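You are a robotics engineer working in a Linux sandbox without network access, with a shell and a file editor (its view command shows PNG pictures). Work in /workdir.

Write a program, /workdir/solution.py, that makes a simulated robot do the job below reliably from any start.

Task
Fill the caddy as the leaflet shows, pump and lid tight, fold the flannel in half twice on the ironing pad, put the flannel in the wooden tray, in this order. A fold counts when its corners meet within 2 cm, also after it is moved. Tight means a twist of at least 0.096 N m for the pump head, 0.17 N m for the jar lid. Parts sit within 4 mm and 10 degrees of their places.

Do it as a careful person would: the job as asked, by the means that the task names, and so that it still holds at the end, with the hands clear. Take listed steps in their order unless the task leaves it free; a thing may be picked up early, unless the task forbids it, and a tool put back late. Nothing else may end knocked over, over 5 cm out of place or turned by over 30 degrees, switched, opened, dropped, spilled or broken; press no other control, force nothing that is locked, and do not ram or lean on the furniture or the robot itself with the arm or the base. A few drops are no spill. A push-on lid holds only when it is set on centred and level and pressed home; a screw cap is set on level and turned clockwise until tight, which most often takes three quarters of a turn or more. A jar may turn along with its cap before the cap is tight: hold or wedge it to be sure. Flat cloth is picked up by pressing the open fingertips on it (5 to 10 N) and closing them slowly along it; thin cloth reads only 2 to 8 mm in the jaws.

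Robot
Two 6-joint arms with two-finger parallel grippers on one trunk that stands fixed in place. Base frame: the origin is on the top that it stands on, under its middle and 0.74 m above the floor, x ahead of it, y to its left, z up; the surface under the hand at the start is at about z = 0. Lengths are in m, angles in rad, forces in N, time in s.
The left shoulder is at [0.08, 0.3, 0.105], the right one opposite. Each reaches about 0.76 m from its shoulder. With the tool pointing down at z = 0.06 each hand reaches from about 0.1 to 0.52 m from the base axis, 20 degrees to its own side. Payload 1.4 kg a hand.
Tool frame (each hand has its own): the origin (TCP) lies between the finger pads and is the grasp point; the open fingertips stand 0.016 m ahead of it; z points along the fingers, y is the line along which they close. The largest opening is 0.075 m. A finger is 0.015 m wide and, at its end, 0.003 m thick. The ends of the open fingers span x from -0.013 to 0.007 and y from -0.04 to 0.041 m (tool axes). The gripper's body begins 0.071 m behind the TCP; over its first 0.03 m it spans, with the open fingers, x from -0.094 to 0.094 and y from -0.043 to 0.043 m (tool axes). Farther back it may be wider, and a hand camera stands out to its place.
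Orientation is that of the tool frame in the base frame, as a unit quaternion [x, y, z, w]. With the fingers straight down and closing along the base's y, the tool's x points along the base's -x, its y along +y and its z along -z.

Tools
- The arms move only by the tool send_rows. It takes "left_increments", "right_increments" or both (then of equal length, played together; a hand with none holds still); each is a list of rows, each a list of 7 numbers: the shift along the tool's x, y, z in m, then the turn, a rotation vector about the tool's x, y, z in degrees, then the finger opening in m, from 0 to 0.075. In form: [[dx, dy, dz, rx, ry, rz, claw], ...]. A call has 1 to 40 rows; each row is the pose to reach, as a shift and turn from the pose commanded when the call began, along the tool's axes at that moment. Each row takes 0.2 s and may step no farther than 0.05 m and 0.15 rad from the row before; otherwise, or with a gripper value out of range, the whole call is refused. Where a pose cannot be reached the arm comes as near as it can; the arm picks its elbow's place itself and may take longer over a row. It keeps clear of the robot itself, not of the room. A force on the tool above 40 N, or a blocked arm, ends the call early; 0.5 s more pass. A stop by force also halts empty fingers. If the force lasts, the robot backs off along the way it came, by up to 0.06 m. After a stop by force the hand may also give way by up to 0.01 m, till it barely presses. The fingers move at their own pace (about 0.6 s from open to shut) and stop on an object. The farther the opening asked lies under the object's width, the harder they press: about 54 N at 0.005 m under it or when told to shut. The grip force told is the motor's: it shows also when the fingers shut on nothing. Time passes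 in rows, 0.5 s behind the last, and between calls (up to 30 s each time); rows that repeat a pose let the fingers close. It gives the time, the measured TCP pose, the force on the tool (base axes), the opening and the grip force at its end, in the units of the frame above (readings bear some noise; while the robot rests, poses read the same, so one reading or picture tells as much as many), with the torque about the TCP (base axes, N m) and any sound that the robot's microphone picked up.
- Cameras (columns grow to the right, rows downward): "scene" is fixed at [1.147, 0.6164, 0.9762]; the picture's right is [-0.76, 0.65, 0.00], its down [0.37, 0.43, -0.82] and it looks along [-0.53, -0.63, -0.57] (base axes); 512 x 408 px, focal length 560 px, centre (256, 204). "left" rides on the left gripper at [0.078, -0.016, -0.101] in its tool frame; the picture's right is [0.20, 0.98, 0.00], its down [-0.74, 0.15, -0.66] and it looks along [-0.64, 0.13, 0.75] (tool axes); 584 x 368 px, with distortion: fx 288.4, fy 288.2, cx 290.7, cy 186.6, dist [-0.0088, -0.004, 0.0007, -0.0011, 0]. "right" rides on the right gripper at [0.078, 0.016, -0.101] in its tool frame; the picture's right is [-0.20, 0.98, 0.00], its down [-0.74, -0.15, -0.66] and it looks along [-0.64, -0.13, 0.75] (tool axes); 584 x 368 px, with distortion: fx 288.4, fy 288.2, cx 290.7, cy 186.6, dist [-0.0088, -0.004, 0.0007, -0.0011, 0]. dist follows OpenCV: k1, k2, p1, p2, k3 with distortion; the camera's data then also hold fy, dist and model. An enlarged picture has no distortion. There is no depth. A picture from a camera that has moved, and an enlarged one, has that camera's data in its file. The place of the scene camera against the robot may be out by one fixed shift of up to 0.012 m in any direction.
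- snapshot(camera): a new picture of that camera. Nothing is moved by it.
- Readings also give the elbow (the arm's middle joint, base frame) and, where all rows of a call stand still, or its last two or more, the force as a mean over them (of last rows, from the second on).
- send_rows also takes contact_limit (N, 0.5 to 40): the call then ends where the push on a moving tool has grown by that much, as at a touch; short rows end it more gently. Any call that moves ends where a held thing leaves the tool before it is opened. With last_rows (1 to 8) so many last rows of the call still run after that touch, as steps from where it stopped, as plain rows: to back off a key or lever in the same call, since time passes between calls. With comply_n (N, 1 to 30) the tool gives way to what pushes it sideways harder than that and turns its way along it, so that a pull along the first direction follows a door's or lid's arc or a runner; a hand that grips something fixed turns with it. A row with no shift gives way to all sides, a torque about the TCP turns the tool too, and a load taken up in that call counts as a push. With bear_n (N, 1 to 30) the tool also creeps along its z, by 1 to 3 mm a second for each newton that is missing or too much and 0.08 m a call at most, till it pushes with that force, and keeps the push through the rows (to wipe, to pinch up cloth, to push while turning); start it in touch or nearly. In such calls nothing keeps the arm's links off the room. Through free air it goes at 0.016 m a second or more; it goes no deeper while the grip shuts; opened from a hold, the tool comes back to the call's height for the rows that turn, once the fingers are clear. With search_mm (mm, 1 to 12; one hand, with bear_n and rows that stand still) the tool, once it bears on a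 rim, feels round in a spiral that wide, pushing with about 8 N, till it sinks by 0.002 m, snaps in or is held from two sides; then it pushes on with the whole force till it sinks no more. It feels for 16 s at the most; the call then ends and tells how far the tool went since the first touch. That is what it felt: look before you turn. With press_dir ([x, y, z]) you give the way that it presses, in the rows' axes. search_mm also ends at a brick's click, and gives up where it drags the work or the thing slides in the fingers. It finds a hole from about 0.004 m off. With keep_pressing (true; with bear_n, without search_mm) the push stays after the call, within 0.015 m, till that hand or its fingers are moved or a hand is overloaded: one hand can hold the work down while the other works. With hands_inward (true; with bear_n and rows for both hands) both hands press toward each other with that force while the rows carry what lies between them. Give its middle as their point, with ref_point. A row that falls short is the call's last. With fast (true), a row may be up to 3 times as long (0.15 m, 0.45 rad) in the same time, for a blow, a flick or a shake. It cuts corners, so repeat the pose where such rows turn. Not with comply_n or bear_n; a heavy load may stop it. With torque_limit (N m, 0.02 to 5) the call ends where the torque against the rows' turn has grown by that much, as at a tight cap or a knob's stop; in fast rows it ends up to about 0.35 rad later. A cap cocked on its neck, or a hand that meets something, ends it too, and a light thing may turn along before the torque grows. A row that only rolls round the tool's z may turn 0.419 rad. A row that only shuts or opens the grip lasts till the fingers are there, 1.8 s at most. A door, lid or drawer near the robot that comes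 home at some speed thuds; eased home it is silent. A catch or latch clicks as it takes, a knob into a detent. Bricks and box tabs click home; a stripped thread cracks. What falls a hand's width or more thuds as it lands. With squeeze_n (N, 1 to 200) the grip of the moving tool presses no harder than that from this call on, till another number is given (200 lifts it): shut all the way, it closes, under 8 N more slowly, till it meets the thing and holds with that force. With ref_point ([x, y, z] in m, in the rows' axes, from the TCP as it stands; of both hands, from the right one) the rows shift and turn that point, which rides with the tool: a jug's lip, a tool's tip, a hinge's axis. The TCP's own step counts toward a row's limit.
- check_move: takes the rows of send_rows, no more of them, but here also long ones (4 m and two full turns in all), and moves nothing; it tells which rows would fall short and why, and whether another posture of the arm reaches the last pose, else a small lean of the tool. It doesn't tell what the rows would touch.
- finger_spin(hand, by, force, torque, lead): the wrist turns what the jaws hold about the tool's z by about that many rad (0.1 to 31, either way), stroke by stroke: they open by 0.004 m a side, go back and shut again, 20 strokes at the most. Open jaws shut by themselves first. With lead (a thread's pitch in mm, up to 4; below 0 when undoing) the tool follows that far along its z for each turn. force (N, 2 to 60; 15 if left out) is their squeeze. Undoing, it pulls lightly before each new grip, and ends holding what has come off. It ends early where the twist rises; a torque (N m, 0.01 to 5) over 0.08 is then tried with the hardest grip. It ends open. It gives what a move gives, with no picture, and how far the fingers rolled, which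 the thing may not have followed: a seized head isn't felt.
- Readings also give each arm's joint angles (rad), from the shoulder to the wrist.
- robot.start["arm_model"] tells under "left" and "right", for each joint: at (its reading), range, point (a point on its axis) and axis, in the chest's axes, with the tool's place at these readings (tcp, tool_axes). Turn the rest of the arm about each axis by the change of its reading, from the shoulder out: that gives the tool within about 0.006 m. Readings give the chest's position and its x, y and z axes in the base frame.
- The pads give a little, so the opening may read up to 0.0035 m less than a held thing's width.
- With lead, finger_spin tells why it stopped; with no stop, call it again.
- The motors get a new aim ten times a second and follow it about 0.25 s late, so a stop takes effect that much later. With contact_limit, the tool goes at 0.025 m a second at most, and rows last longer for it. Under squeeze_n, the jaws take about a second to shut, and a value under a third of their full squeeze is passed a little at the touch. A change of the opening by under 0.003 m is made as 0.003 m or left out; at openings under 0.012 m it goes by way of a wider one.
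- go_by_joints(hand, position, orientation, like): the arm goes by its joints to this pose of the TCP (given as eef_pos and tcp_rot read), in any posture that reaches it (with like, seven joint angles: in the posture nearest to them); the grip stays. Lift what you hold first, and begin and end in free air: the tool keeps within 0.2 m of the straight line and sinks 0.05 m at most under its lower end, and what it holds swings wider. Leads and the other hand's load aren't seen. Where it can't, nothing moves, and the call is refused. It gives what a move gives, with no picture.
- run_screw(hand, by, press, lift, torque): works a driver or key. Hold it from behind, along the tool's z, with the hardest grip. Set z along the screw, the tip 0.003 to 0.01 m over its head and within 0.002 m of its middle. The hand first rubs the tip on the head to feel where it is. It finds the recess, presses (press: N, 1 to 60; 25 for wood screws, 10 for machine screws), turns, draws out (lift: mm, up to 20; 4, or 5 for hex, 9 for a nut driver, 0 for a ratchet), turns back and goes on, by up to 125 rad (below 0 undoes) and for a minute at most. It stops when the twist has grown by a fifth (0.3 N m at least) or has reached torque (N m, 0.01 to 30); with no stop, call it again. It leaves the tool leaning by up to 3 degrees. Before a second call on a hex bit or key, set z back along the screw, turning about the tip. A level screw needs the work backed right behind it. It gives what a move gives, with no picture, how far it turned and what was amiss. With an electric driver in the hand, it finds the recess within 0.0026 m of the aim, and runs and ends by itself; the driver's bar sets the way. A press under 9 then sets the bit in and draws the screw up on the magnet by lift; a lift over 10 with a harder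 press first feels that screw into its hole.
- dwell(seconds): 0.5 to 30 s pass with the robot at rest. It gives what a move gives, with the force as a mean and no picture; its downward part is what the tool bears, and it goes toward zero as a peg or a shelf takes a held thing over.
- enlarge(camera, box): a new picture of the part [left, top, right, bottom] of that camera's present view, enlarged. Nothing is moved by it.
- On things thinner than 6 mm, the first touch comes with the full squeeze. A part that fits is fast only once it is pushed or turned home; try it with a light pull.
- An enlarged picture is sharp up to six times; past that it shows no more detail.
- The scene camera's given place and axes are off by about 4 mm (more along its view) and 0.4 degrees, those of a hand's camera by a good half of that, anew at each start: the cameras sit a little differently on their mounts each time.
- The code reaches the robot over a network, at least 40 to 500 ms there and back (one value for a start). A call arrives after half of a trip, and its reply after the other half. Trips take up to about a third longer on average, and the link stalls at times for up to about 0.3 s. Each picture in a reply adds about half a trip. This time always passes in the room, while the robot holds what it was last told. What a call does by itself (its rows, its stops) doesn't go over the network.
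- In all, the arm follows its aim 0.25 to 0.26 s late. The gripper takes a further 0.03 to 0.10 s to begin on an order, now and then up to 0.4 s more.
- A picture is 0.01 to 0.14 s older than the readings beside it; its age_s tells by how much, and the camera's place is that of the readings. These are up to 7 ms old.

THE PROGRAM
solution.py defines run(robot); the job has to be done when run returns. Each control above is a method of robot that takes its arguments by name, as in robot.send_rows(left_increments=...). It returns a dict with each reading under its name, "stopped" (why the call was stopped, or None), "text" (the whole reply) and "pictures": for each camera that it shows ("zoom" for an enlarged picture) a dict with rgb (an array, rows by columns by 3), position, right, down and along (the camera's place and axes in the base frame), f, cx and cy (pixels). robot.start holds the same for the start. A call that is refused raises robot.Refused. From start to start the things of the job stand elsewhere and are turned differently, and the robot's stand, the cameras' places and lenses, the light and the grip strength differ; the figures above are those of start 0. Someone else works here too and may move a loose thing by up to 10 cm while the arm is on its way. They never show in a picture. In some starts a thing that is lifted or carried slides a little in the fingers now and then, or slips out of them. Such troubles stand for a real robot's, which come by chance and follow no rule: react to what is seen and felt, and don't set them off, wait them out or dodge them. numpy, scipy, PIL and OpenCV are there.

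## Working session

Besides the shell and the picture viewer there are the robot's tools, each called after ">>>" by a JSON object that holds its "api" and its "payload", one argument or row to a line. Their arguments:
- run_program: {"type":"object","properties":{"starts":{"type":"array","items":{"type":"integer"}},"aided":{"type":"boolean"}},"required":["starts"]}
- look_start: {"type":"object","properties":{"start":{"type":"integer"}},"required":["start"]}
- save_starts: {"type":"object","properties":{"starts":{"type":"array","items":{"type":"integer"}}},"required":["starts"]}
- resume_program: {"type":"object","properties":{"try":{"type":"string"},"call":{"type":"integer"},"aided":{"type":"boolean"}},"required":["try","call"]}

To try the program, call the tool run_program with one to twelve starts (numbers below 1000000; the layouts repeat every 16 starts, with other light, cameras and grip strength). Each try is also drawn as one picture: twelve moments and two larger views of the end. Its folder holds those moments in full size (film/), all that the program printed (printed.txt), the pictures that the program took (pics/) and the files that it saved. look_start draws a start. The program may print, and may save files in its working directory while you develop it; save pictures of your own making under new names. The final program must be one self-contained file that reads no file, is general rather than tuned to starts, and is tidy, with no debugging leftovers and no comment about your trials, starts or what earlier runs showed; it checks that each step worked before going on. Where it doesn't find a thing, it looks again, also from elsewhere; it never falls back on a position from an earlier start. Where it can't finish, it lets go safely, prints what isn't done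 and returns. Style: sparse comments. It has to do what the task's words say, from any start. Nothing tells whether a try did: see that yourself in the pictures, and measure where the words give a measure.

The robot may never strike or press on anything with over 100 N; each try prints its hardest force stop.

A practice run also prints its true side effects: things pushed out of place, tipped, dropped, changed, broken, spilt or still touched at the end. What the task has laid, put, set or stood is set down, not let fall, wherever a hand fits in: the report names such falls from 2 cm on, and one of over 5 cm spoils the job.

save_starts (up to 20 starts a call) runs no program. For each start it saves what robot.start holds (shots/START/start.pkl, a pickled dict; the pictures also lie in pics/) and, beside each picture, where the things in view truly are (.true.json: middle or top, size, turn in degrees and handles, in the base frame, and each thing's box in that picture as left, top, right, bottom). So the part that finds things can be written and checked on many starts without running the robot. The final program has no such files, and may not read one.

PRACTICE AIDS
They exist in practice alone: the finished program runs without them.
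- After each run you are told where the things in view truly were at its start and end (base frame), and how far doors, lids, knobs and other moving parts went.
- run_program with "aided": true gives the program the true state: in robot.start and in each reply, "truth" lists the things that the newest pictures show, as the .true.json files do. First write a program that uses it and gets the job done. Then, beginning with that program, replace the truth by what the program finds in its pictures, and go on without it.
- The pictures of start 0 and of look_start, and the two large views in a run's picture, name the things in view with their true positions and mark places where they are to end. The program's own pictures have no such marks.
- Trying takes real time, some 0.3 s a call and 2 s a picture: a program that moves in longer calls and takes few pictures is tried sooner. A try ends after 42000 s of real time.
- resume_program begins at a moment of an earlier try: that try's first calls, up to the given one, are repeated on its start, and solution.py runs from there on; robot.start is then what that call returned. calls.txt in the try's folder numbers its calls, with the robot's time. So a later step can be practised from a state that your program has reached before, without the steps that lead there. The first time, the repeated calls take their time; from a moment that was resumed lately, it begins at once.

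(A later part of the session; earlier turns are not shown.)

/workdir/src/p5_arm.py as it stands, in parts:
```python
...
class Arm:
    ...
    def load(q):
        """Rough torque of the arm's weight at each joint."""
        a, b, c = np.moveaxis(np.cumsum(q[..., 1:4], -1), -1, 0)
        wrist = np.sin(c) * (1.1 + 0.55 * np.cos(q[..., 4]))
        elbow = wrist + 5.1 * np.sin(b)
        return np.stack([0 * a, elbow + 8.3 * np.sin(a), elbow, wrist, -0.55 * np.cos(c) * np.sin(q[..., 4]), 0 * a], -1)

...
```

>>> {"api": "run_program", "payload": {
  "starts": [0,1,2],
  "aided": true
}}

```text
start 0: the program ran to its end; ended at 154 s after 99 calls; force stops 0; side effects: none; picture: runs/032_start0/film.png
truly, at the start (base frame, m): dispenser bottle middle [0.331, -0.718, 0.049], turned 115.0 degrees; hand cream jar middle [0.336, -0.536, 0.021], turned 95.0 degrees; tealight holder middle [0.423, -0.653, 0.017], turned 89.0 degrees; red tealight middle [0.422, -0.572, 0.008], turned 62.0 degrees; amber glass shade middle [0.423, -0.491, 0.028], turned 89.0 degrees; soap dish middle [0.496, -0.669, 0.008], turned -173.0 degrees; slatted soap rest middle [0.335, -0.472, 0.008], turned 90.0 degrees; honey soap middle [0.495, -0.511, 0.011], turned 171.0 degrees; pump head middle [0.351, -0.62, 0.051], turned 95.0 degrees; jar lid middle [0.415, -0.771, 0.007], turned 91.0 degrees; flannel middle [0.324, -0.249, 0.025], its own corners [[0.48, -0.384, 0.026], [0.459, -0.103, 0.027], [0.176, -0.119, 0.025], [0.197, -0.4, 0.025]], 100% lying open; ironing pad top [0.325, -0.25, 0.022], turned 92.0 degrees; wooden tray top [0.231, 0.061, 0.005], turned 82.0 degrees; bamboo caddy middle [0.23, -0.615, 0.009], turned 90.0 degrees; caddy leaflet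 middle [0.059, -0.654, 0.133], turned 90.0 degrees; pump block middle [0.344, -0.621, 0.027], turned 95.0 degrees
truly, at the end (base frame, m): dispenser bottle middle [0.331, -0.718, 0.049], turned 115.0 degrees; hand cream jar middle [0.336, -0.536, 0.021], turned 95.0 degrees; tealight holder middle [0.423, -0.653, 0.017], turned 89.0 degrees; red tealight middle [0.422, -0.572, 0.008], turned 62.0 degrees; amber glass shade middle [0.423, -0.491, 0.028], turned 89.0 degrees; soap dish middle [0.496, -0.669, 0.008], turned -173.0 degrees; slatted soap rest middle [0.335, -0.472, 0.008], turned 90.0 degrees; honey soap middle [0.495, -0.511, 0.011], turned 171.0 degrees; pump head middle [0.351, -0.62, 0.051], turned 95.0 degrees; jar lid middle [0.415, -0.771, 0.007], turned 91.0 degrees; flannel middle [0.324, -0.249, 0.025], its own corners [[0.48, -0.384, 0.026], [0.459, -0.103, 0.027], [0.176, -0.119, 0.025], [0.197, -0.4, 0.025]], 100% lying open; ironing pad top [0.325, -0.25, 0.022], turned 92.0 degrees; wooden tray top [0.231, 0.061, 0.005], turned 82.0 degrees; bamboo caddy middle [0.244, -0.63, 0.009], turned 90.0 degrees; pump block middle [0.344, -0.621, 0.027], turned 95.0 degrees; caddy leaflet middle [0.059, -0.654, 0.133], turned 90.0 degrees

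start 1: the program ran to its end; ended at 143 s after 99 calls; force stops 0; side effects: none; picture: runs/032_start1/film.png
truly, at the start (base frame, m): dispenser bottle middle [0.283, -0.778, 0.049], turned 113.0 degrees; hand cream jar middle [0.275, -0.604, 0.021], turned 82.0 degrees; tealight holder middle [0.37, -0.695, 0.017], turned 90.0 degrees; red tealight middle [0.434, -0.636, 0.008], turned 73.0 degrees; amber glass shade middle [0.367, -0.556, 0.028], turned 75.0 degrees; soap dish middle [0.455, -0.785, 0.008], turned 179.0 degrees; slatted soap rest middle [0.285, -0.522, 0.008], turned 90.0 degrees; honey soap middle [0.448, -0.557, 0.011], turned -158.0 degrees; pump head middle [0.301, -0.697, 0.051], turned 98.0 degrees; jar lid middle [0.382, -0.774, 0.007], turned 91.0 degrees; flannel middle [0.297, -0.3, 0.025], its own corners [[0.462, -0.425, 0.026], [0.424, -0.146, 0.027], [0.142, -0.18, 0.025], [0.181, -0.459, 0.025]], 100% lying open; ironing pad top [0.299, -0.301, 0.022], turned 95.0 degrees; wooden tray top [0.23, 0.028, 0.005], turned 89.0 degrees; bamboo caddy middle [0.18, -0.665, 0.009], turned 90.0 degrees; caddy leaflet middle [-0.06, -0.607, 0.133], turned 81.0 degrees; pump block middle [0.295, -0.698, 0.027], turned 98.0 degrees
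truly, at the end (base frame, m): dispenser bottle middle [0.283, -0.778, 0.049], turned 113.0 degrees; hand cream jar middle [0.282, -0.605, 0.021], turned 82.0 degrees; tealight holder middle [0.37, -0.695, 0.017], turned 90.0 degrees; red tealight middle [0.434, -0.636, 0.008], turned 73.0 degrees; amber glass shade middle [0.367, -0.556, 0.028], turned 75.0 degrees; soap dish middle [0.455, -0.785, 0.008], turned 179.0 degrees; slatted soap rest middle [0.285, -0.522, 0.008], turned 90.0 degrees; honey soap middle [0.448, -0.557, 0.011], turned -158.0 degrees; pump head middle [0.301, -0.697, 0.051], turned 98.0 degrees; jar lid middle [0.382, -0.774, 0.007], turned 91.0 degrees; flannel middle [0.297, -0.3, 0.025], its own corners [[0.462, -0.425, 0.026], [0.424, -0.146, 0.027], [0.142, -0.18, 0.025], [0.181, -0.459, 0.025]], 100% lying open; ironing pad top [0.299, -0.301, 0.022], turned 95.0 degrees; wooden tray top [0.23, 0.028, 0.005], turned 89.0 degrees; bamboo caddy middle [0.189, -0.67, 0.009], turned 91.0 degrees; pump block middle [0.295, -0.698, 0.027], turned 98.0 degrees; caddy leaflet middle [-0.06, -0.607, 0.133], turned 81.0 degrees

start 2: the program ran to its end; ended at 160 s after 99 calls; force stops 0; side effects: none; picture: runs/032_start2/film.png
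truly, at the start (base frame, m): dispenser bottle middle [0.325, -0.729, 0.049], turned 102.0 degrees; hand cream jar middle [0.349, -0.558, 0.021], turned 85.0 degrees; tealight holder middle [0.42, -0.645, 0.017], turned 90.0 degrees; red tealight middle [0.42, -0.585, 0.008], turned 90.0 degrees; amber glass shade middle [0.433, -0.519, 0.028], turned 72.0 degrees; soap dish middle [0.504, -0.678, 0.008], turned 171.0 degrees; slatted soap rest middle [0.344, -0.487, 0.008], turned 85.0 degrees; honey soap middle [0.51, -0.549, 0.011], turned -178.0 degrees; pump head middle [0.345, -0.637, 0.051], turned 105.0 degrees; jar lid middle [0.416, -0.758, 0.007], turned 69.0 degrees; flannel middle [0.319, -0.263, 0.025], its own corners [[0.473, -0.4, 0.026], [0.458, -0.119, 0.027], [0.174, -0.13, 0.025], [0.19, -0.411, 0.025]], 100% lying open; ironing pad top [0.321, -0.264, 0.022], turned 91.0 degrees; wooden tray top [0.23, 0.053, 0.005], turned 79.0 degrees; bamboo caddy middle [0.23, -0.615, 0.009], turned 90.0 degrees; pump block middle [0.339, -0.638, 0.027], turned 105.0 degrees; caddy leaflet middle [-0.012, -0.643, 0.133], turned 91.0 degrees
truly, at the end (base frame, m): dispenser bottle middle [0.325, -0.729, 0.049], turned 102.0 degrees; hand cream jar middle [0.349, -0.558, 0.021], turned 85.0 degrees; tealight holder middle [0.42, -0.645, 0.017], turned 90.0 degrees; red tealight middle [0.42, -0.585, 0.008], turned 90.0 degrees; amber glass shade middle [0.433, -0.519, 0.028], turned 72.0 degrees; soap dish middle [0.504, -0.678, 0.008], turned 171.0 degrees; slatted soap rest middle [0.344, -0.487, 0.008], turned 85.0 degrees; honey soap middle [0.51, -0.549, 0.011], turned -178.0 degrees; pump head middle [0.345, -0.637, 0.051], turned 105.0 degrees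; jar lid middle [0.416, -0.758, 0.007], turned 69.0 degrees; flannel middle [0.319, -0.263, 0.025], its own corners [[0.473, -0.4, 0.026], [0.458, -0.119, 0.027], [0.174, -0.13, 0.025], [0.19, -0.411, 0.025]], 100% lying open; ironing pad top [0.321, -0.264, 0.022], turned 91.0 degrees; wooden tray top [0.23, 0.053, 0.005], turned 79.0 degrees; bamboo caddy middle [0.239, -0.627, 0.009], turned 91.0 degrees; pump block middle [0.339, -0.638, 0.027], turned 105.0 degrees; ironing pad middle [0.321, -0.264, 0.011], turned 91.0 degrees
```

```bash
cd /workdir && cat > dev/k2.py <<'EOF'
import pickle,numpy as np,sys
np.set_printoptions(precision=2,suppress=True,linewidth=220)
AX=np.eye(3)[[2,1,1,1,0,2]]
for s in (0,1,2):
    rec=pickle.load(open('runs/032_start%d/rec.pkl'%s,'rb'));D=[];T=[]
    for r in rec:
        p=r['read'][:3,3];J=np.array([np.r_[np.cross(F[:3,:3]@a,p-F[:3,3]),F[:3,:3]@a] for F,a in zip(r['frames'],AX)]).T
        tau=-J.T@np.r_[r['F'],r['M']];d=r['qc']-r['q']
        if s==0 and r['tag']!='wiggle' or s==0 and len(D)<6: print(r['tag'],'lag',(r['cmd'][:3,3]-p)*1000,'dq',np.degrees(d),'tau',tau,'F',r['F'],r['stopped'] or '')
        if r['tag']=='wiggle': D.append(d);T.append(tau)
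    D,T=np.array(D),np.array(T)
    for half in (slice(0,25),slice(25,50)):
      for j in range(6):
        A=np.c_[D[half,j],np.ones(25)];c=np.linalg.lstsq(A,T[half,j],rcond=None)[0];print(' j%d k %.1f b %.2f res %.3f  dq sd %.2f mean %.2f'%(j,*c,(T[half,j]-A@c).std(),np.degrees(D[half,j].std()),np.degrees(D[half,j].mean())))
EOF
python dev/k2.py
```

```text
start lag [0.  0.1 0. ] dq [ 0.01 -0.02  0.03 -0.01  0.    0.01] tau [ 0.04  0.05  0.28  0.26 -0.06  0.06] F [0.2, -1.0, 0.1] 
go lag [0.56 1.03 0.46] dq [ 0.29 -0.32  0.18 -0.02  0.2   0.55] tau [ 0.11  0.22  0.83  0.52 -0.07  0.01] F [1.0, -2.1, 0.8] 
wiggle lag [0.46 0.89 0.68] dq [ 0.15 -0.23  0.02  0.13 -0.03  0.27] tau [-0.08  0.11  0.39  0.24  0.01  0.  ] F [0.8, -0.6, 0.4] 
wiggle lag [ 2.34 -1.58  2.97] dq [ 0.09  0.05 -0.58  0.04 -0.02  0.03] tau [ 0.27 -0.09 -0.43 -0.31 -0.17  0.06] F [-1.5, 0.3, -0.2] 
wiggle lag [-0.05 -0.69  3.08] dq [-0.11 -0.44 -0.26  0.25  0.01  0.07] tau [-0.04  0.08  0.29  0.2   0.03 -0.07] F [0.7, -0.4, 0.2] 
wiggle lag [ 0.45  1.86 -0.33] dq [ 0.3   0.07 -0.07  0.38 -0.03  0.33] tau [ 0.21  0.08  0.23  0.13 -0.17  0.05] F [-0.3, -1.0, 0.3] 
wiggle lag [ 0.67 -0.57  2.71] dq [ 0.14 -0.26 -0.32  0.23  0.25  0.2 ] tau [ 0.26 -0.   -0.   -0.   -0.16  0.04] F [-0.7, -0.7, 0.0] 
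wiggle lag [-1.16 -0.84  0.63] dq [-0.24 -0.14 -0.01  0.05  0.12  0.01] tau [-0.19  0.07  0.2   0.15  0.14 -0.05] F [0.8, 0.1, 0.1] 
back lag [-1.04  1.23 -0.74] dq [ 0.26 -0.07  0.17  0.21  0.38  0.04] tau [-0.05  0.37  0.46  0.09  0.04 -0.06] F [0.2, 0.3, 1.5] 
down20 lag [-0.24  0.53 -1.14] dq [ 0.17  0.03  0.25 -0.19  0.2  -0.03] tau [-0.06  0.36  0.39  0.04  0.02  0.02] F [-0.1, 0.3, 1.5] 
down26 lag [-0.54  1.23 -0.94] dq [ 0.25 -0.03  0.2   0.07  0.26  0.14] tau [-0.06  0.27  0.46  0.18  0.05 -0.01] F [0.4, -0.3, 1.0] 
down32 lag [-0.14 -0.17 -1.34] dq [ 0.16  0.31  0.06 -0.16  0.37  0.19] tau [ 0.18  0.04  0.03 -0.03 -0.12  0.04] F [-0.6, -0.4, 0.3] 
down38 lag [-0.34 -0.17 -1.34] dq [ 0.03  0.17  0.2  -0.31  0.18 -0.  ] tau [ 0.23  0.27  0.41  0.11 -0.16  0.02] F [-0.4, -0.8, 1.2] 
down44 lag [-0.44  0.63 -1.04] dq [ 0.24  0.12  0.14 -0.01  0.4   0.27] tau [ 0.04 -0.08 -0.05 -0.04 -0.01  0.  ] F [0.0, -0.2, -0.1] 
down50 lag [-0.24  0.03 -6.04] dq [ 0.01  0.81  0.83 -1.42  0.08  0.1 ] tau [ 0.31  1.32  1.23 -0.03 -0.31  0.12] F [-2.0, 0.4, 6.2] 
down56 lag [ -4.04   4.93 -11.94] dq [ 0.22  1.44  1.3  -0.81  0.2   0.24] tau [-0.01  1.67  1.43 -0.14 -0.13  0.09] F [-1.7, 2.0, 8.0] 
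down62 lag [ -7.04   7.93 -17.84] dq [-0.05  2.15  1.79 -0.81 -0.26  0.14] tau [ 0.04  2.77  2.53  0.02 -0.24  0.12] F [-2.5, 2.6, 12.6] 
down68 lag [-12.64  15.43 -23.84] dq [ 0.08  2.62  2.01  0.96 -0.48  0.18] tau [ 0.15  3.3   2.99  0.21 -0.36  0.17] F [-3.2, 2.6, 14.2] 
down70 lag [-12.84  15.23 -25.64] dq [ 0.    2.9   2.26  0.45 -0.51  0.21] tau [ 0.08  4.13  4.19  0.65 -0.4   0.1 ] F [-2.4, 2.3, 17.2] 
down70 lag [-12.84  15.33 -25.64] dq [ 0.02  2.88  2.27  0.46 -0.5   0.22] tau [ 0.14  3.59  3.08  0.06 -0.37  0.12] F [-3.7, 3.7, 15.8] 
down75 lag [-19.44  23.63 -30.84] dq [ 0.03  2.78  2.66  2.53 -0.86  0.35] tau [ 0.25  3.64  3.14  0.27 -0.46  0.18] F [-3.8, 3.0, 15.2] 
down80 lag [-22.84  27.33 -35.64] dq [-0.11  3.27  2.88  3.2  -1.21  0.24] tau [ 0.47  4.24  3.74  0.52 -0.63  0.15] F [-4.4, 2.8, 17.1] 
down80 lag [-22.84  27.33 -35.64] dq [-0.11  3.27  2.88  3.2  -1.21  0.24] tau [-0.14  4.2   3.85  0.63 -0.26  0.07] F [-2.6, 3.7, 16.8] 
down85 lag [-25.44  30.13 -38.54] dq [-0.19  3.53  2.97  3.81 -1.42  0.16] tau [-0.03  4.76  4.54  0.99 -0.4   0.03] F [-2.5, 3.2, 18.3] 
down90 lag [-28.14  34.93 -42.94] dq [ 0.05  3.89  3.15  4.69 -1.46  0.26] tau [ 0.19  5.23  4.67  0.98 -0.54  0.06] F [-3.9, 3.8, 20.0] 
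down90 lag [-28.14  34.93 -42.94] dq [ 0.05  3.89  3.15  4.69 -1.46  0.26] tau [ 0.06  4.96  4.36  0.89 -0.47  0.11] F [-3.7, 4.0, 19.0] 
down80 lag [-28.44  35.03 -35.94] dq [ 0.09  2.64  2.19  7.02 -1.34  0.21] tau [-0.35  2.83  2.72  0.76 -0.09 -0.03] F [-0.6, 2.5, 10.1] 
down70 lag [-25.54  31.33 -26.24] dq [ 0.11  1.16  1.73  7.17 -1.19 -0.1 ] tau [ 0.02  1.77  2.63  1.19 -0.2  -0.1 ] F [1.6, -1.8, 5.2] 
down60 lag [-16.54  21.33 -16.84] dq [ 0.13  0.87  1.01  4.96 -0.92 -0.09] tau [ 0.1   1.2   1.75  0.75 -0.18 -0.05] F [0.7, -1.3, 3.7] 
down50 lag [-6.94  9.83 -6.64] dq [-0.15  0.24  0.42  2.25 -1.01 -0.31] tau [-0.1   0.22  0.44  0.29  0.   -0.05] F [0.8, -0.3, 0.3] 
down0 lag [0.46 0.13 2.96] dq [-0.07 -0.44 -0.29  0.35 -0.3  -0.23] tau [ 0.16 -0.06 -0.12 -0.02 -0.09 -0.02] F [-0.4, -0.2, -0.4] 
go lag [ 0.58 -1.12  0.08] dq [-0.09  0.41 -0.44  0.19 -0.08 -0.07] tau [-0.23 -0.68 -1.59 -0.8   0.14 -0.1 ] F [-1.3, 3.4, -2.5] 
back lag [-0.52  0.48 -0.02] dq [ 0.26 -0.23  0.24 -0.1   0.48  0.07] tau [-0.06  0.1   0.49  0.32  0.02  0.03] F [1.0, -1.1, 0.4] 
down20 lag [-0.22 -0.02 -1.42] dq [ 0.03  0.26  0.07 -0.11  0.08 -0.12] tau [ 0.16  0.28  0.31  0.01 -0.11  0.08] F [-0.5, -0.6, 1.2] 
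down26 lag [-0.82 -0.12 -1.62] dq [-0.06  0.07  0.31 -0.32  0.13 -0.07] tau [ 0.2   0.16  0.04 -0.1  -0.1   0.05] F [-0.9, -0.2, 0.7] 
down32 lag [-0.62  0.08 -1.82] dq [-0.02  0.23  0.19 -0.21  0.07 -0.17] tau [-0.06  0.14  0.28  0.09  0.03  0.04] F [0.4, -0.4, 0.6] 
down38 lag [-0.82  0.68 -2.72] dq [ 0.05  0.28  0.36 -0.32  0.13 -0.11] tau [ 0.    0.24  0.44  0.13  0.01 -0.01] F [0.5, -0.6, 1.0] 
down44 lag [-1.32  0.58 -1.62] dq [-0.07  0.06  0.33 -0.17  0.06 -0.22] tau [-0.01  0.18  0.11 -0.06  0.01 -0.  ] F [-0.1, 0.2, 0.8] 
down50 lag [-0.72  0.58 -6.42] dq [ 0.03  0.56  0.97 -1.31  0.08 -0.13] tau [ 0.1   1.25  1.32 -0.   -0.01  0.01] F [0.1, -0.7, 5.4] 
down56 lag [ -0.72   0.58 -12.12] dq [ 0.03  1.09  1.81 -2.68  0.08 -0.13] tau [ 0.44  2.63  2.68  0.06 -0.24  0.06] F [-0.7, -1.7, 10.8] 
down62 lag [ -0.92   0.38 -17.62] dq [-0.    1.73  2.49 -3.9   0.12 -0.16] tau [ 0.24  3.48  3.63  0.14 -0.15  0.08] F [0.1, -1.8, 14.3] 
down68 lag [ -0.52   0.58 -23.12] dq [ 0.09  2.56  2.97 -4.96  0.14 -0.07] tau [-0.01  4.52  4.38 -0.11 -0.    0.03] F [0.3, -0.5, 18.9] 
down70 lag [ -0.32   0.88 -25.02] dq [ 0.12  2.89  3.1  -5.25  0.1   0.06] tau [-0.03  4.73  4.09 -0.55  0.05 -0.01] F [-0.7, 1.0, 20.3] 
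down70 lag [ -0.32   0.88 -25.02] dq [ 0.12  2.89  3.1  -5.25  0.1   0.06] tau [ 0.13  4.91  4.39 -0.44 -0.05 -0.04] F [-0.7, 0.4, 20.9] 
down75 lag [ -0.12   0.98 -29.62] dq [ 0.19  3.51  3.59 -6.26  0.17  0.13] tau [ 0.22  5.43  4.74 -0.62 -0.04 -0.03] F [-1.3, 0.6, 23.4] 
down80 lag [  0.08   0.68 -34.02] dq [ 0.16  4.25  3.9  -7.17  0.11  0.1 ] tau [ 0.12  6.38  5.51 -0.7  -0.04  0.02] F [-1.5, 1.1, 27.3] 
down80 lag [ -0.02   0.78 -34.02] dq [ 0.15  4.22  3.94 -7.17  0.11  0.1 ] tau [ 0.14  6.42  5.47 -0.81 -0.01  0.  ] F [-1.7, 1.3, 27.7] 
down85 lag [  0.68  -1.02 -36.02] dq [ 0.05  4.49  4.18 -8.2   0.08 -0.11] tau [ 0.26  6.82  5.64 -1.01 -0.07  0.05] F [-2.5, 1.4, 29.7] 
down90 lag [  1.28  -1.82 -40.02] dq [ 0.04  5.24  4.4  -9.17  0.08 -0.11] tau [ 0.35  7.38  5.99 -1.15 -0.16  0.06] F [-3.2, 1.8, 32.2] 
down90 lag [  1.28  -1.72 -40.02] dq [ 0.05  5.23  4.42 -9.17  0.08 -0.1 ] tau [ 0.14  7.44  6.09 -1.14 -0.05  0.01] F [-2.4, 2.2, 32.5] 
down80 lag [ -0.32   0.18 -33.72] dq [ 0.09  4.44  3.63 -6.88  0.2   0.03] tau [-0.    6.19  4.78 -1.17  0.11 -0.02] F [-2.5, 3.1, 27.1] 
down70 lag [ -0.92   0.38 -24.92] dq [-0.01  3.45  2.47 -4.56  0.13 -0.11] tau [ 0.28  4.38  3.49 -0.72 -0.11  0.02] F [-2.3, 1.3, 19.0] 
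down60 lag [ -0.42   0.48 -15.62] dq [ 0.03  2.56  1.1  -2.26  0.02 -0.17] tau [-0.05  2.63  1.34 -1.07  0.03  0.04] F [-2.7, 3.4, 12.0] 
down50 lag [-0.72  0.38 -6.62] dq [ 0.02  1.63 -0.12 -0.16  0.14 -0.04] tau [ 0.02  0.68 -0.62 -1.1   0.    0.03] F [-3.1, 3.6, 3.9] 
down0 lag [ 0.68 -1.22  3.08] dq [ 0.09 -0.16 -0.55  0.37  0.18 -0.17] tau [ 0.08 -0.04  0.05  0.15 -0.03 -0.  ] F [0.0, -0.4, -0.5] 
 j0 k 28.6 b 0.02 res 0.162  dq sd 0.21 mean 0.01
 j1 k -8.5 b -0.05 res 0.150  dq sd 0.24 mean -0.09
 j2 k 65.6 b 0.08 res 0.278  dq sd 0.25 mean -0.11
 j3 k 1.2 b -0.01 res 0.254  dq sd 0.25 mean 0.01
 j4 k -3.3 b -0.01 res 0.123  dq sd 0.24 mean -0.00
 j5 k 1.7 b 0.00 res 0.048  dq sd 0.27 mean 0.06
 j0 k 8.2 b -0.01 res 0.138  dq sd 0.15 mean 0.04
 j1 k 7.3 b -0.03 res 0.253  dq sd 0.25 mean -0.09
 j2 k 27.5 b -0.06 res 0.479  dq sd 0.24 mean -0.00
 j3 k 11.8 b -0.01 res 0.275  dq sd 0.26 mean -0.11
 j4 k 6.2 b -0.01 res 0.086  dq sd 0.28 mean 0.03
 j5 k -0.9 b 0.01 res 0.031  dq sd 0.28 mean 0.12
 j0 k 8.7 b 0.02 res 0.153  dq sd 0.16 mean -0.05
 j1 k -3.5 b -0.02 res 0.150  dq sd 0.22 mean -0.03
 j2 k 57.3 b 0.09 res 0.283  dq sd 0.25 mean -0.09
 j3 k 3.1 b 0.01 res 0.245  dq sd 0.26 mean 0.10
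 j4 k -1.5 b -0.01 res 0.089  dq sd 0.24 mean -0.10
 j5 k 4.6 b 0.01 res 0.027  dq sd 0.22 mean -0.09
 j0 k 25.3 b 0.01 res 0.093  dq sd 0.13 mean -0.10
 j1 k 2.7 b -0.06 res 0.158  dq sd 0.27 mean 0.01
 j2 k 25.1 b -0.03 res 0.392  dq sd 0.28 mean -0.10
 j3 k 17.8 b -0.03 res 0.275  dq sd 0.28 mean 0.05
 j4 k 0.3 b 0.02 res 0.066  dq sd 0.29 mean -0.04
 j5 k 1.0 b 0.00 res 0.037  dq sd 0.26 mean -0.11
 j0 k -5.1 b 0.08 res 0.161  dq sd 0.20 mean 0.11
 j1 k -15.1 b -0.03 res 0.227  dq sd 0.25 mean -0.06
 j2 k 54.5 b -0.00 res 0.413  dq sd 0.24 mean -0.01
 j3 k 3.0 b 0.01 res 0.249  dq sd 0.32 mean -0.10
 j4 k 4.9 b -0.04 res 0.100  dq sd 0.29 mean 0.09
 j5 k 2.5 b -0.00 res 0.044  dq sd 0.23 mean 0.11
 j0 k -1.2 b 0.04 res 0.157  dq sd 0.19 mean -0.10
 j1 k 1.0 b -0.01 res 0.156  dq sd 0.27 mean -0.10
 j2 k 0.9 b 0.12 res 0.381  dq sd 0.30 mean 0.18
 j3 k 3.9 b 0.13 res 0.271  dq sd 0.26 mean -0.26
 j4 k 0.9 b -0.03 res 0.099  dq sd 0.34 mean 0.01
 j5 k 2.5 b 0.01 res 0.038  dq sd 0.26 mean 0.03
```

```bash
cd /workdir && cat dev/devutil.py && cat dev/sim2.py && sed -n 1,140p src/p4_map.py
```

```text
import pickle,time,glob
np.set_printoptions(precision=4,suppress=True,linewidth=200)
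NAMES={'dispenser bottle':'bottle','hand cream jar':'jar','tealight holder':'holder','red tealight':'tealight','amber glass shade':'shade','soap dish':'dish','slatted soap rest':'rest','honey soap':'soap','jar lid':'lid','bamboo caddy':'caddy','pump block':'block','ironing pad':'pad','wooden tray':'tray','caddy leaflet':'leaflet'}
def truth_poses(things):
    P={}
    for t in things:
        n=NAMES.get(t['name'])
        if n:
            c=t.get('centre',t.get('top'));P[n]=shift([c[0],c[1],0])@turn(Z,np.radians(t['yaw']-(90 if n in('caddy','leaflet') else 0)))
        if n=='block': P['pump']=shift([c[0],c[1],0.054])@turn(Z,np.radians(t['yaw']-90))
    return P
def draw(w,view,sc=1.5,mask=True):
    im=cv2.resize(view.rgb[:,:,::-1],None,fx=sc,fy=sc,interpolation=cv2.INTER_CUBIC)
    im=(255*(im/255.)**0.8).astype(np.uint8)
    if mask:
        cs=cv2.findContours(view.mask.astype(np.uint8),cv2.RETR_LIST,cv2.CHAIN_APPROX_NONE)[0]
        cv2.drawContours(im,[((c+0.5)*sc).astype(np.int32) for c in cs],-1,(255,255,0),1)
    if not hasattr(view,'seen'): view.seen=w.in_sight(view)
    for name,shape,index,T,J in w.models(view):
        uv=view.project(carry(T,shape.outline(place_of(inv(T)@view.T),index)))
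        m=getattr(view,'match',{}).get(name);m=np.ones(len(uv)) if m is None or len(m)!=len(uv) else m
        for u,k in zip(uv,m): cv2.circle(im,tuple((((u+0.5)*sc-0.5)*8).round().astype(int)),7,(0,255,0) if k>0.5 else (255,0,255),-1,cv2.LINE_AA,3)
    return im
def sheet(ims,cols):
    h=max(i.shape[0] for i in ims);w=max(i.shape[1] for i in ims);rows=-(-len(ims)//cols)
    S=np.zeros((rows*h,cols*w,3),np.uint8)
    for k,i in enumerate(ims): S[k//cols*h:k//cols*h+i.shape[0],k%cols*w:k%cols*w+i.shape[1]]=i
    return S
class Fake:
    def __init__(s,start): s.start=start

def state_of(eyes):
    w=eyes.world
    return dict(world={k:v for k,v in vars(w).items() if k!='arms'},eyes={k:v for k,v in vars(eyes).items() if k not in('robot','world','whole')},
        arms={n:{k:({a:b for a,b in v.items() if a!='pictures'} if k=='reply' else v) for k,v in vars(a).items() if k not in('robot','world','body_skin')} for n,a in w.arms.items()})
def rebuild(d,robot=None,whole=None):
    w=Map();vars(w).update(d['world'])
    e=Eyes.__new__(Eyes);vars(e).update(d['eyes'],robot=robot,world=w,whole=whole and View(whole,'scene'))
    for n,v in d['arms'].items():
        a=Arm.__new__(Arm);vars(a).update(v,robot=robot,world=w,body_skin=np.vstack([skin(p,14) for p in hand_pieces(1 if n=='right' else -1)]));w.arms[n]=a
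    return w,e,w.arms['right'],w.arms['left']
def load_look(folder,k):
    d=pickle.load(open('%s/look%03d.pkl'%(folder,k),'rb'));w,e,R,L=rebuild(d['state'])
    vs=[]
    for c,p in d['views']:
        calls=[int(l.split()[0]) for l in open(folder+'/calls.txt') if l.split()[-1] in('enlarge','snapshot')]
        files=sorted([f for f in glob.glob(folder+'/pics/*.png') if '/000_' not in f],key=lambda f:int(f.split('/')[-1].split('_')[0]))
        fs=[files[calls.index(p['call'])-len(calls)]] if 'call' in p else [folder+'/pics/000_%s.png'%c.split()[0]]
        p['rgb']=cv2.imread(fs[0])[:,:,::-1];vs.append(View(p,c))
    return w,e,R,L,vs,d['truth']
"kinematic dry run of the caddy"
exec(open('/workdir/dev/sim.py').read().split("class NoOutline")[0])
class Dry2:
    def __init__(s,w): s.w=w;s.n=0;s.low=(1,1)
    def send_rows(s,**k):
        r=dict(stopped=None,text='',right_torque=[0,0,0],right_wrist_force=[0,0,0]);a=s.w.arms['right']
        rows=np.array(k['right_increments'],float);json.dumps(k);P=small(rows[:,:6]*([1]*3+[DEG]*3));D=between(np.vstack([np.eye(4)[None],P[:-1]]),P)
        assert len(rows)<=40 and norm(D[:,:3],axis=1).max()<.05 and norm(D[:,3:],axis=1).max()<.15,(len(rows),norm(D[:,:3],axis=1).max(),norm(D[:,3:],axis=1).max())
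        Ts=s.cmd@P;T=s.cmd=Ts[-1];wd=rows[-1,6] or s.wd;s.n+=len(rows)*.2+.7
        tt=a.tool(a.solve(Ts));room=a.joints(tt)[1].min();gap=a.clearance(tt,wd,{s.where:1,PARTS[s.where].base:.004}).min()
        s.low=np.minimum(s.low,(room,gap))
        r.update({'right_gripper_width':wd,'right_tcp_rot':Rotation.from_matrix(T[:3,:3]).as_quat(),'right_eef_pos':T[:3,3]})
        return r
def screw(self,name,angle,grip):
    out=[]
    for k in range(5):
        out.append('%.0f(p%.0f)'%(self.twist(angle,5,.3)/DEG,grip.pitch/DEG));self.release(name,grip,PARTS[name].base)
        if k<4: angle,grip=self.sweep(name,PITCHES[1:6]);assert self.grasp(name,grip)
    print(out,end='')
if not hasattr(Caddy,'screw'): Caddy.screw=screw
_grasp=Caddy.grasp
def grasp(self,name,grip): rb.wd=PARTS[name].widths[grip.side]*MM-MM;return _grasp(self,name,grip)
Caddy.grasp=grasp
for st in eval(sys.argv[1]+','):
    w,E,R,L=truemap(st);rb=Dry2(w);rb.cmd=R.command;R.robot=rb;t0=time.time();C=Caddy(w,E,R);C.look=lambda *a:[]
    print(st,end=' ')
    for n,p in PARTS.items():
        if n not in w.things: print(n,'missing',end=' ');w.set(n,seat_of(n),ON_TABLE,p.base);continue
        rb.where=n;rb.low=(1,1)
        try: C.install(n);print(' %s %.2f/%.0f'%(n,rb.low[0],rb.low[1]*1000),end='')
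        except Trouble as e: print(' TROUBLE',e,end='');break
    print('  sim %.0f s, cpu %.0f'%(rb.n,time.time()-t0),flush=True)
# ---------------------------------------------------------------- the map

ON_TABLE = spread((15, 15, 0.03), (0.02, 0.02, 6))
FAR = 0.03


def within(P, corners, margin):
    return ((P > corners.min(0) - margin) & (P < corners.max(0) + margin)).all(-1)


class Map:
    """Poses of things and cameras and the errors of the arms, with one covariance for all."""

    def __init__(self):
        self.value, self.slot, self.parent, self.arms = {}, {}, {}, {}
        self.cov = np.zeros((0, 0))
        self.things = []

    def set(self, name, value, cov, parent=None):
        if name not in self.slot:
            self.slot[name] = slice(len(self.cov), len(self.cov) + 6)
            self.cov = np.pad(self.cov, (0, 6))
        at = self.slot[name]
        self.cov[at, :] = self.cov[:, at] = 0
        self.cov[at, at] = cov
        self.value[name], self.parent[name] = value, parent
        if name in SHAPES and name not in self.things:
            self.things.append(name)

    def forget(self, name):
        self.things = [other for other in self.things if name not in (other, self.parent[other])]

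    def put(self, name, T, cov, parent=None):
        self.set(name, inv(self[parent]) @ T if parent else T, cov, parent)

    def loosen(self, name, cov):
        self.cov[self.slot[name], self.slot[name]] += cov

    def state(self):
        return dict(self.value), self.cov.copy()

    def restore(self, state):
        self.value, self.cov = dict(state[0]), state[1].copy()

    def locate(self, name):
        """The pose in the room, and how it moves with the unknowns."""
        if name is None:
            return np.eye(4), np.zeros((6, len(self.cov)))
        if name in self.arms:
            return self.arms[name].locate()
        T, J = self.locate(self.parent[name])
        T = T @ self.value[name]
        J[:, self.slot[name]] += adjoint(T)
        return T, J

    def __getitem__(self, name):
        return self.locate(name)[0]

    def doubt(self, name):
        """Covariance of a pose in its own axes."""
        T, J = self.locate(name)
        J = adjoint(inv(T)) @ J
        return J @ self.cov @ J.T

    def distance(self, P, allow, mover=None):
        """How far the points are from the table, the things and the rest of the robot, up to FAR, plus allowances."""
        flat = P.reshape(-1, 3)
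        post = np.hypot(flat[:, 0], flat[:, 1]) - np.interp(flat[:, 2], (0.03, 0.08), (0.055, 0.025))
        d = np.minimum(np.minimum(flat[:, 2], post), FAR)
        layers = {}
        for name in self.things:
            if allow.get(name, 0) < 1 and self.parent[name] not in self.arms:
                T, shape = self[name], SHAPES[name]
                corners = carry(T, shape.points)
                low, high = corners.min(0) - FAR - abs(shape.radii).max(), corners.max(0) + FAR + abs(shape.radii).max()
                layer = int(high[2] / 0.05) + 1
                if layer not in layers:
                    index = np.flatnonzero(flat[:, 2] < 0.05 * layer)
                    layers[layer] = index, flat[index, 0], flat[index, 1]
                index, x, y = layers[layer]
                near = index[(x > low[0]) & (x < high[0]) & (y > low[1]) & (y < high[1])]
                d[near] = np.minimum(d[near], shape.distance(carry(inv(T), flat[near]), name == 'tray') + allow.get(name, 0))
        for pieces in (arm.pieces() for arm in self.arms.values() if mover not in (None, arm)):
            index = np.flatnonzero(within(flat, np.vstack(pieces), 2 * FAR))
            for piece in pieces * bool(len(index)):
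                near = index[within(flat[index], piece, 2 * FAR)]
                d[near] = np.minimum(d[near], convex(piece)(flat[near]) - 12 * MM)
        return d.reshape(P.shape[:-1])

    def aim(self, view):
        """Gives the view its pose and tint; masks the arms, and the flannel once it has no known shape."""
        view.T, view.covered = self[view.camera], False
        for arm in self.arms.values():
            own = view.camera == arm.lens
            doubt = 2 * self.cov[self.slot[arm.lens]][2].max() ** 0.5 if own else 0.8 * np.trace(self.doubt(arm.name)[:3, :3]) ** 0.5
            view.covered = view.covered | view.cover(arm.pieces(own), 2 * MM + doubt)
        view.mask = view.covered | view.cloth & ('flannel' not in self.things)
        tints = [np.zeros((8, 3))]
        for name in self.things:
            uv = view.project(carry(self[name], SHAPES[name].patches))
            tints.append(view.look_up(view.image, uv[view.shows(uv)]) - SHAPES[name].colour)
        view.tint = np.median(np.vstack(tints), 0)

    def in_sight(self, view):
        """Per thing, the edge points that nothing hides."""
        poses = {name: self[name] for name in self.things}
        eye, seen = place_of(view.T), {}
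        for name, T in poses.items():
            P = carry(T, SHAPES[name].outline(place_of(inv(T) @ view.T)))
            index = np.flatnonzero(view.shows(view.project(P)))
            for other, To in poses.items():
                if len(index):
                    back = inv(To)
                    index = index[~SHAPES[other].hides(carry(back, P[index]), carry(back, eye[None])[0])]
            if len(index) >= 6:
                seen[name] = index
        return seen

    def models(self, view):
        for name, index in view.seen.items():
            yield (name, SHAPES[name], index) + self.locate(name)
        for arm in self.arms.values():
            if view.camera == arm.lens and not arm.gripping and arm.width > 0.045:
                J = arm.locate()[1]
                for T in arm.fingers(self[arm.name], arm.width):
                    yield 'fingers', FINGER_EDGES, slice(None), T, J

    def fit(self, views, delta=None):
        """Iterated Kalman update on the edges in the views; notes in each how well the things match."""
        prior, information = dict(self.value), inv(self.cov)
        delta = np.zeros(len(self.cov)) if delta is None else delta
        for step, width in enumerate((1, 1, 0.7, 0.5, 0.3, 0.15, 0, 0, None)):
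            for name, value in prior.items():
                change = delta[self.slot[name]]
                self.value[name] = value + change if value.ndim == 1 else value @ small(change)
            if width is None:
                break
            H, b = information.copy(), -information @ delta
            for view in views:
                if step in (0, 4):
```

```bash
cd /workdir && sed -n 140,242p src/p4_map.py && sed -n 40,172p src/p6_eyes.py
```

```text
                if step in (0, 4):
                    self.aim(view)
                    view.seen = self.in_sight(view)
                view.T, lens = self.locate(view.camera)
                view.match = {}
                for name, shape, index, T, J in self.models(view):
                    P = carry(T, shape.outline(place_of(inv(T) @ view.T), index))
                    probes = np.stack([0 * P + X, 0 * P + Y, 0 * P + Z, shape.tangents[index] @ T[:3, :3].T])
                    uv = view.project(P)
                    slopes = (view.project(P + 1e-5 * probes) - uv) / 1e-5
                    normal = unit(slopes[3])[:, ::-1] * [-1, 1]
                    G = (slopes[:3] * normal).sum(-1).T
                    A, J = np.c_[G, np.cross(P, G)], J - lens
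                    unsure = np.sqrt(((A @ (J @ self.cov @ J.T)) * A).sum(1).mean())
                    span = int(2.5 + width * min(2 + 2.5 * unsure, 7))
                    offset, strength = view.find_edges(uv, normal, span)
                    noise = np.hypot(0.6, shape.rough * norm(G, axis=1))
                    weight = strength / (1 + (2.5 * offset / (noise * span)) ** 2) ** 1.5 / (2 * noise) ** 2
                    H += J.T @ ((A.T * weight) @ A) @ J
                    b += J.T @ (A.T @ (weight * offset))
                    view.match[name] = (abs(offset) < 1.5 * noise) * np.minimum(2 * strength, 1)
            delta = delta + np.linalg.solve(H, b)
        self.cov = inv(H)
        self.cov = (self.cov + self.cov.T) / 2
        for view in views:
            view.T = self[view.camera]

    def align(self, view):
        """A first guess for fit, when the camera's pose is too uncertain for it."""
        self.aim(view)
        T, J = self.locate(view.camera)
        J = adjoint(inv(T)) @ J
        cov = J @ self.cov @ J.T + spread(0.5, 0.1)
        sure = inv(cov)
        seen = {name: index[::max(2, len(index) // 60)] for name, index in self.in_sight(view).items()
                if self.parent[name] not in self.arms and name != 'leaflet'}
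        if not seen:
            return None
        P = np.vstack([carry(inv(T) @ self[name], SHAPES[name].points[index]) for name, index in seen.items()])
        flow = ((view.pixels(carry(small(1e-5 * np.eye(6)), P)) - view.pixels(P)) / 1e-5).reshape(6, -1)

        def rate(twists, blur):
            back, merit = inv(T @ small(twists)), -0.004 * (twists @ sure * twists).sum(1)
            for name, index in seen.items():
                at = back @ self[name]
                merit += len(index) / len(P) * (view.edge_evidence(SHAPES[name], at, blur, index)
                                                + 0.1 * blur * view.colour_evidence(SHAPES[name], at))
            return merit

        def step(twists, scale):
            stride = inv(4 * sure + flow @ flow.T / len(P) / (4 * scale) ** 2)
            return twists + RANDOM.multivariate_normal(np.zeros(6), stride, len(twists))

        guesses = RANDOM.multivariate_normal(np.zeros(6), 1.5 * cov, 2500)
        return self.cov @ J.T @ sure @ anneal(rate, guesses, step, (6, 5, 4, 3, 3, 2, 2, 1))[0]

    def overlap(self, name, T):
        """Whether the thing, at each of the poses, would be inside another one."""
        P, inside = carry(T, SHAPES[name].patches[::2]), np.zeros(len(T), bool)
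        for other in self.things:
            To, shape = self[other], SHAPES[other]
            if name not in (other, self.parent[other]):
                near = norm(place_of(T) - place_of(To), axis=1) < 1.5 * (shape.size + SHAPES[name].size)
                inside[near] |= (shape.distance(carry(inv(To), P[near]), False) < -MM).any(-1)
        return inside

    def search(self, name, views, guesses, scatter, index=None):
        """The pose near the guesses at which the views show the thing best, and its merit."""
        shape = SHAPES[name]
        index = slice(None, None, max(1, len(shape.points) // 100)) if index is None else index
        scatter = np.array(scatter) * ([1] * 5 + [shape.period > 0])

        for view in views:
            self.aim(view)
            view.mask = view.covered | view.cloth & (name != 'flannel')
            view.mask |= view.cover([carry(self[other], SHAPES[other].outline(place_of(inv(self[other]) @ view.T)))
                                     for other in self.things if SHAPES[other].size < 0.1
                                     and other not in (name, self.parent.get(name)) and self.parent[other] != name], -MM)

        def colour(T, cap):
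            return sum(np.minimum(view.colour_evidence(shape, inv(view.T) @ T), cap) for view in views)

        def rate(T, blur):
            edges = sum(view.edge_evidence(shape, inv(view.T) @ T, blur, index) for view in views)
            return edges + colour(T, 0.12 * blur + 0.1) - 2 * (T[:, 2, 3] < MM) * self.overlap(name, T)

        def step(T, scale):
            twists = RANDOM.normal(size=(len(T), 6)) * scatter * scale * RANDOM.uniform(0.2, 1, (len(T), 1))
            twists[::7, 5] += (shape.period > 0) * (scale > 0.3) * (name != 'flannel') * RANDOM.integers(4, size=len(T[::7])) * np.pi / 2
            return T @ small(twists)

        guesses = guesses[np.argsort(-colour(guesses, 1))[:3000]]
        return anneal(rate, guesses[np.argsort(self.overlap(name, guesses), kind='stable')[:900]], step)

    def search_table(self, name, views, about, reach, swing=np.pi):
        """The same for a thing that stands on the table, within reach of a pose."""
        shape = SHAPES[name]
        twists = RANDOM.uniform(-1, 1, (15000, 6)) * [reach, reach, 0, 0, 0, swing * (shape.period > 0)]
        step = 5 * MM + 0.1 * shape.size
        about = shift(place_of(about) * [1, 1, 0]) @ turn(Z, yaw_of(about))
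        return self.search(name, views, about @ small(twists), (step, step, 0, 0, 0, step / shape.size))


        middle = np.clip((uv.min(0) + uv.max(0)) / 2, half, self.whole.size - half)
        reply = self.robot.enlarge(camera='scene', box=np.r_[middle - half, middle + half].tolist())
        return View(reply['pictures']['zoom'], 'scene')

    def around(self, T, reach, height=0.06):
        return self.zoom(place_of(T) + [[x, y, z] for x in (-reach, reach) for y in (-reach, reach) for z in (0, height)])

    def scene(self):
        return View(self.robot.snapshot(camera='scene')['pictures']['scene'], 'scene')

    def bench(self):
        """The caddy and the parts in front of it."""
        middle = place_of(self.world['caddy']) * [1, 1, 0]
        points = [place_of(self.world[name]) for name in LOOSE if name in self.world.things]
        if len(points) < len(LOOSE):
            points += [middle + (0.29, y, 0) for y in (-0.15, 0.15)]
        points += [middle + (0, y, 0) for y in (-0.1, 0.1)]
        return self.zoom([p + corner for p in points for corner in ((0.05, 0.05, 0), (0.05, -0.05, 0), (-0.05, 0.05, 0.06),
                                                                    (-0.05, -0.05, 0.06))])

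    def hand(self, arm):
        picture = self.robot.snapshot(camera=arm.name)['pictures'][arm.name]
        arm.read(lens_pose(picture) @ inv(arm.mount))
        return View(picture, arm.lens)

    @staticmethod
    def agreement(views, names):
        """The share of the visible edge points of these things that lie on edges, and how much of them is visible."""
        matches = [view.match[name] for view in views for name in names if name in view.match]
        count = sum(map(len, matches))
        return sum(m.sum() for m in matches) / max(count, 1), count / sum(len(SHAPES[name].points) for name in names)

    def fit(self, views):
        """Fits the map to the views; where a hand's camera isn't where it was expected, finds it first."""
        world, state = self.world, self.world.state()
        world.fit(views)
        for arm in world.arms.values():
            for view in views:
                fixed = [name for name in world.things if name not in (arm.held, 'leaflet')]
                if view.camera == arm.lens and self.agreement([view], fixed)[0] < 0.55:
                    first, merit = world.state(), self.agreement([view], fixed)[0]
                    world.restore(state)
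                    world.loosen(arm.name + ' play', spread(2, 0.7))
                    world.fit(views, world.align(view))
                    if self.agreement([view], fixed)[0] < merit + 0.05:
                        world.restore(state)
                        world.fit(views)

    def look(self, views):
        """Updates the map; returns the things that are no longer where they were."""
        world = self.world
        for name in world.things:
            world.loosen(name, spread(0.7, 1) if world.parent[name] in world.arms else spread((0.1, 0.1, 0), (0, 0, 0.05)))
        state = world.state()
        self.fit(views)
        moved = {}
        for name in world.things:
            share, seen = self.agreement(views, [name])
            if name != 'leaflet' and seen > 0.12 and share < 0.42:
                here = world.search(name, views, world[name][None], np.zeros(6))[1]
                T, merit = self.relocate(name, views)
                if merit > max(here + 0.12 * len(views), 0.4 * len(views)):
                    moved[name] = T
        if moved:
            world.restore(state)
            for name, T in moved.items():
                parent = world.parent[name]
                world.put(name, T, spread(2, 3) if parent else spread((3, 3, 0.03), (0.02, 0.02, 4)), parent)
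            self.fit(views)
        return [name for name in moved if world.parent[name] is None]

    def relocate(self, name, views):
        world = self.world
        if world.parent[name] is None:
            return world.search_table(name, views, world[name], 0.12, 0.5 if name == 'flannel' else np.pi)
        scatter = np.r_[[3 * MM] * 3, [7 * DEG] * 2, 7 * DEG * (SHAPES[name].period > 0)]
        return world.search(name, views, world[name] @ small(RANDOM.normal(size=(900, 6)) * scatter), scatter / 2)

    def find(self, name, views, about, reach, swing=np.pi, sure=SURE):
        T, merit = self.world.search_table(name, views, about, reach, swing)
        if merit > sure:
            self.world.set(name, T, ON_TABLE)
        return merit > sure

    def find_caddy(self):
        world = self.world
        for reach in (0.25, 0.25, 0.4, 0.4, 0.6, 0.6):
            T = world.search_table('caddy', [self.whole], shift([0.25, -0.55, 0]), reach)[0]
            close = self.around(T, 0.16, 0.02)
            guesses = T @ turn(Z, np.pi * (np.arange(200) % 2)) @ small(RANDOM.normal(size=(200, 6)) * [3, 3, 0, 0, 0, 10] * MM)
            T, merit = world.search('caddy', [close], guesses, (4 * MM, 4 * MM, 0, 0, 0, 0.02))
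            if merit > 0.4:
                world.set('caddy', T, ON_TABLE)
                world.fit([self.whole, close])
                return
            self.whole = self.scene()
        raise Trouble('the caddy is not in sight')

    def find_furniture(self, view):
        world, anywhere = self.world, shift([0.25, -0.1, 0])
        if 'flannel' not in world.things:
            self.find('flannel', [view], anywhere, 0.5, 0.5)
        if 'pad' not in world.things and 'flannel' in world.things:
            self.find('pad', [view], world['flannel'], 0.04, 0.2, 0.3)
        if 'tray' not in world.things:
            self.find('tray', [view], anywhere, 0.5)
        if not self.leaflet_seen:
            behind = world['caddy'] @ shift(-0.17 * X)
            self.leaflet_seen = self.find('leaflet', [view], behind @ shift(-0.03 * X), 0.16, 0.4)
            if not self.leaflet_seen:
                world.set('leaflet', behind, ON_TABLE)

    def find_parts(self, views):
        world = self.world
        for name in LOOSE:
            if name not in world.things:
                self.find(name, views, shift(0.1 * X) @ world['caddy'], 0.35, sure=SURE * len(views) ** 0.5)
        if 'block' in world.things and 'pump' not in world.things:
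            ahead = wrap(yaw_of(world['block']), np.pi / 2) - yaw_of(world['block'])
            world.set('pump', shift(54 * MM * Z) @ turn(Z, ahead), spread(0.7, (0.3, 0.3, 3)), 'block')

    def forget_doubtful(self, views):
        for name in LOOSE:
            if name in self.world.things and any(share < 0.42 and seen > 0.2 for share, seen in (
                    self.agreement([view], [name]) for view in views)):
                self.world.forget(name)

    def find_nozzle(self, views):
        world = self.world
        T, merit = world.search('pump', views, world['pump'] @ turn(Z, np.arange(0, 2 * np.pi, 0.02)), (0, 0, 0, 0, 0, 0.1), NOZZLE)
        parent = world.parent['pump']
        world.put('pump', T, spread(0.7, (0.5, 0.5, 5)), parent)
        return merit
```

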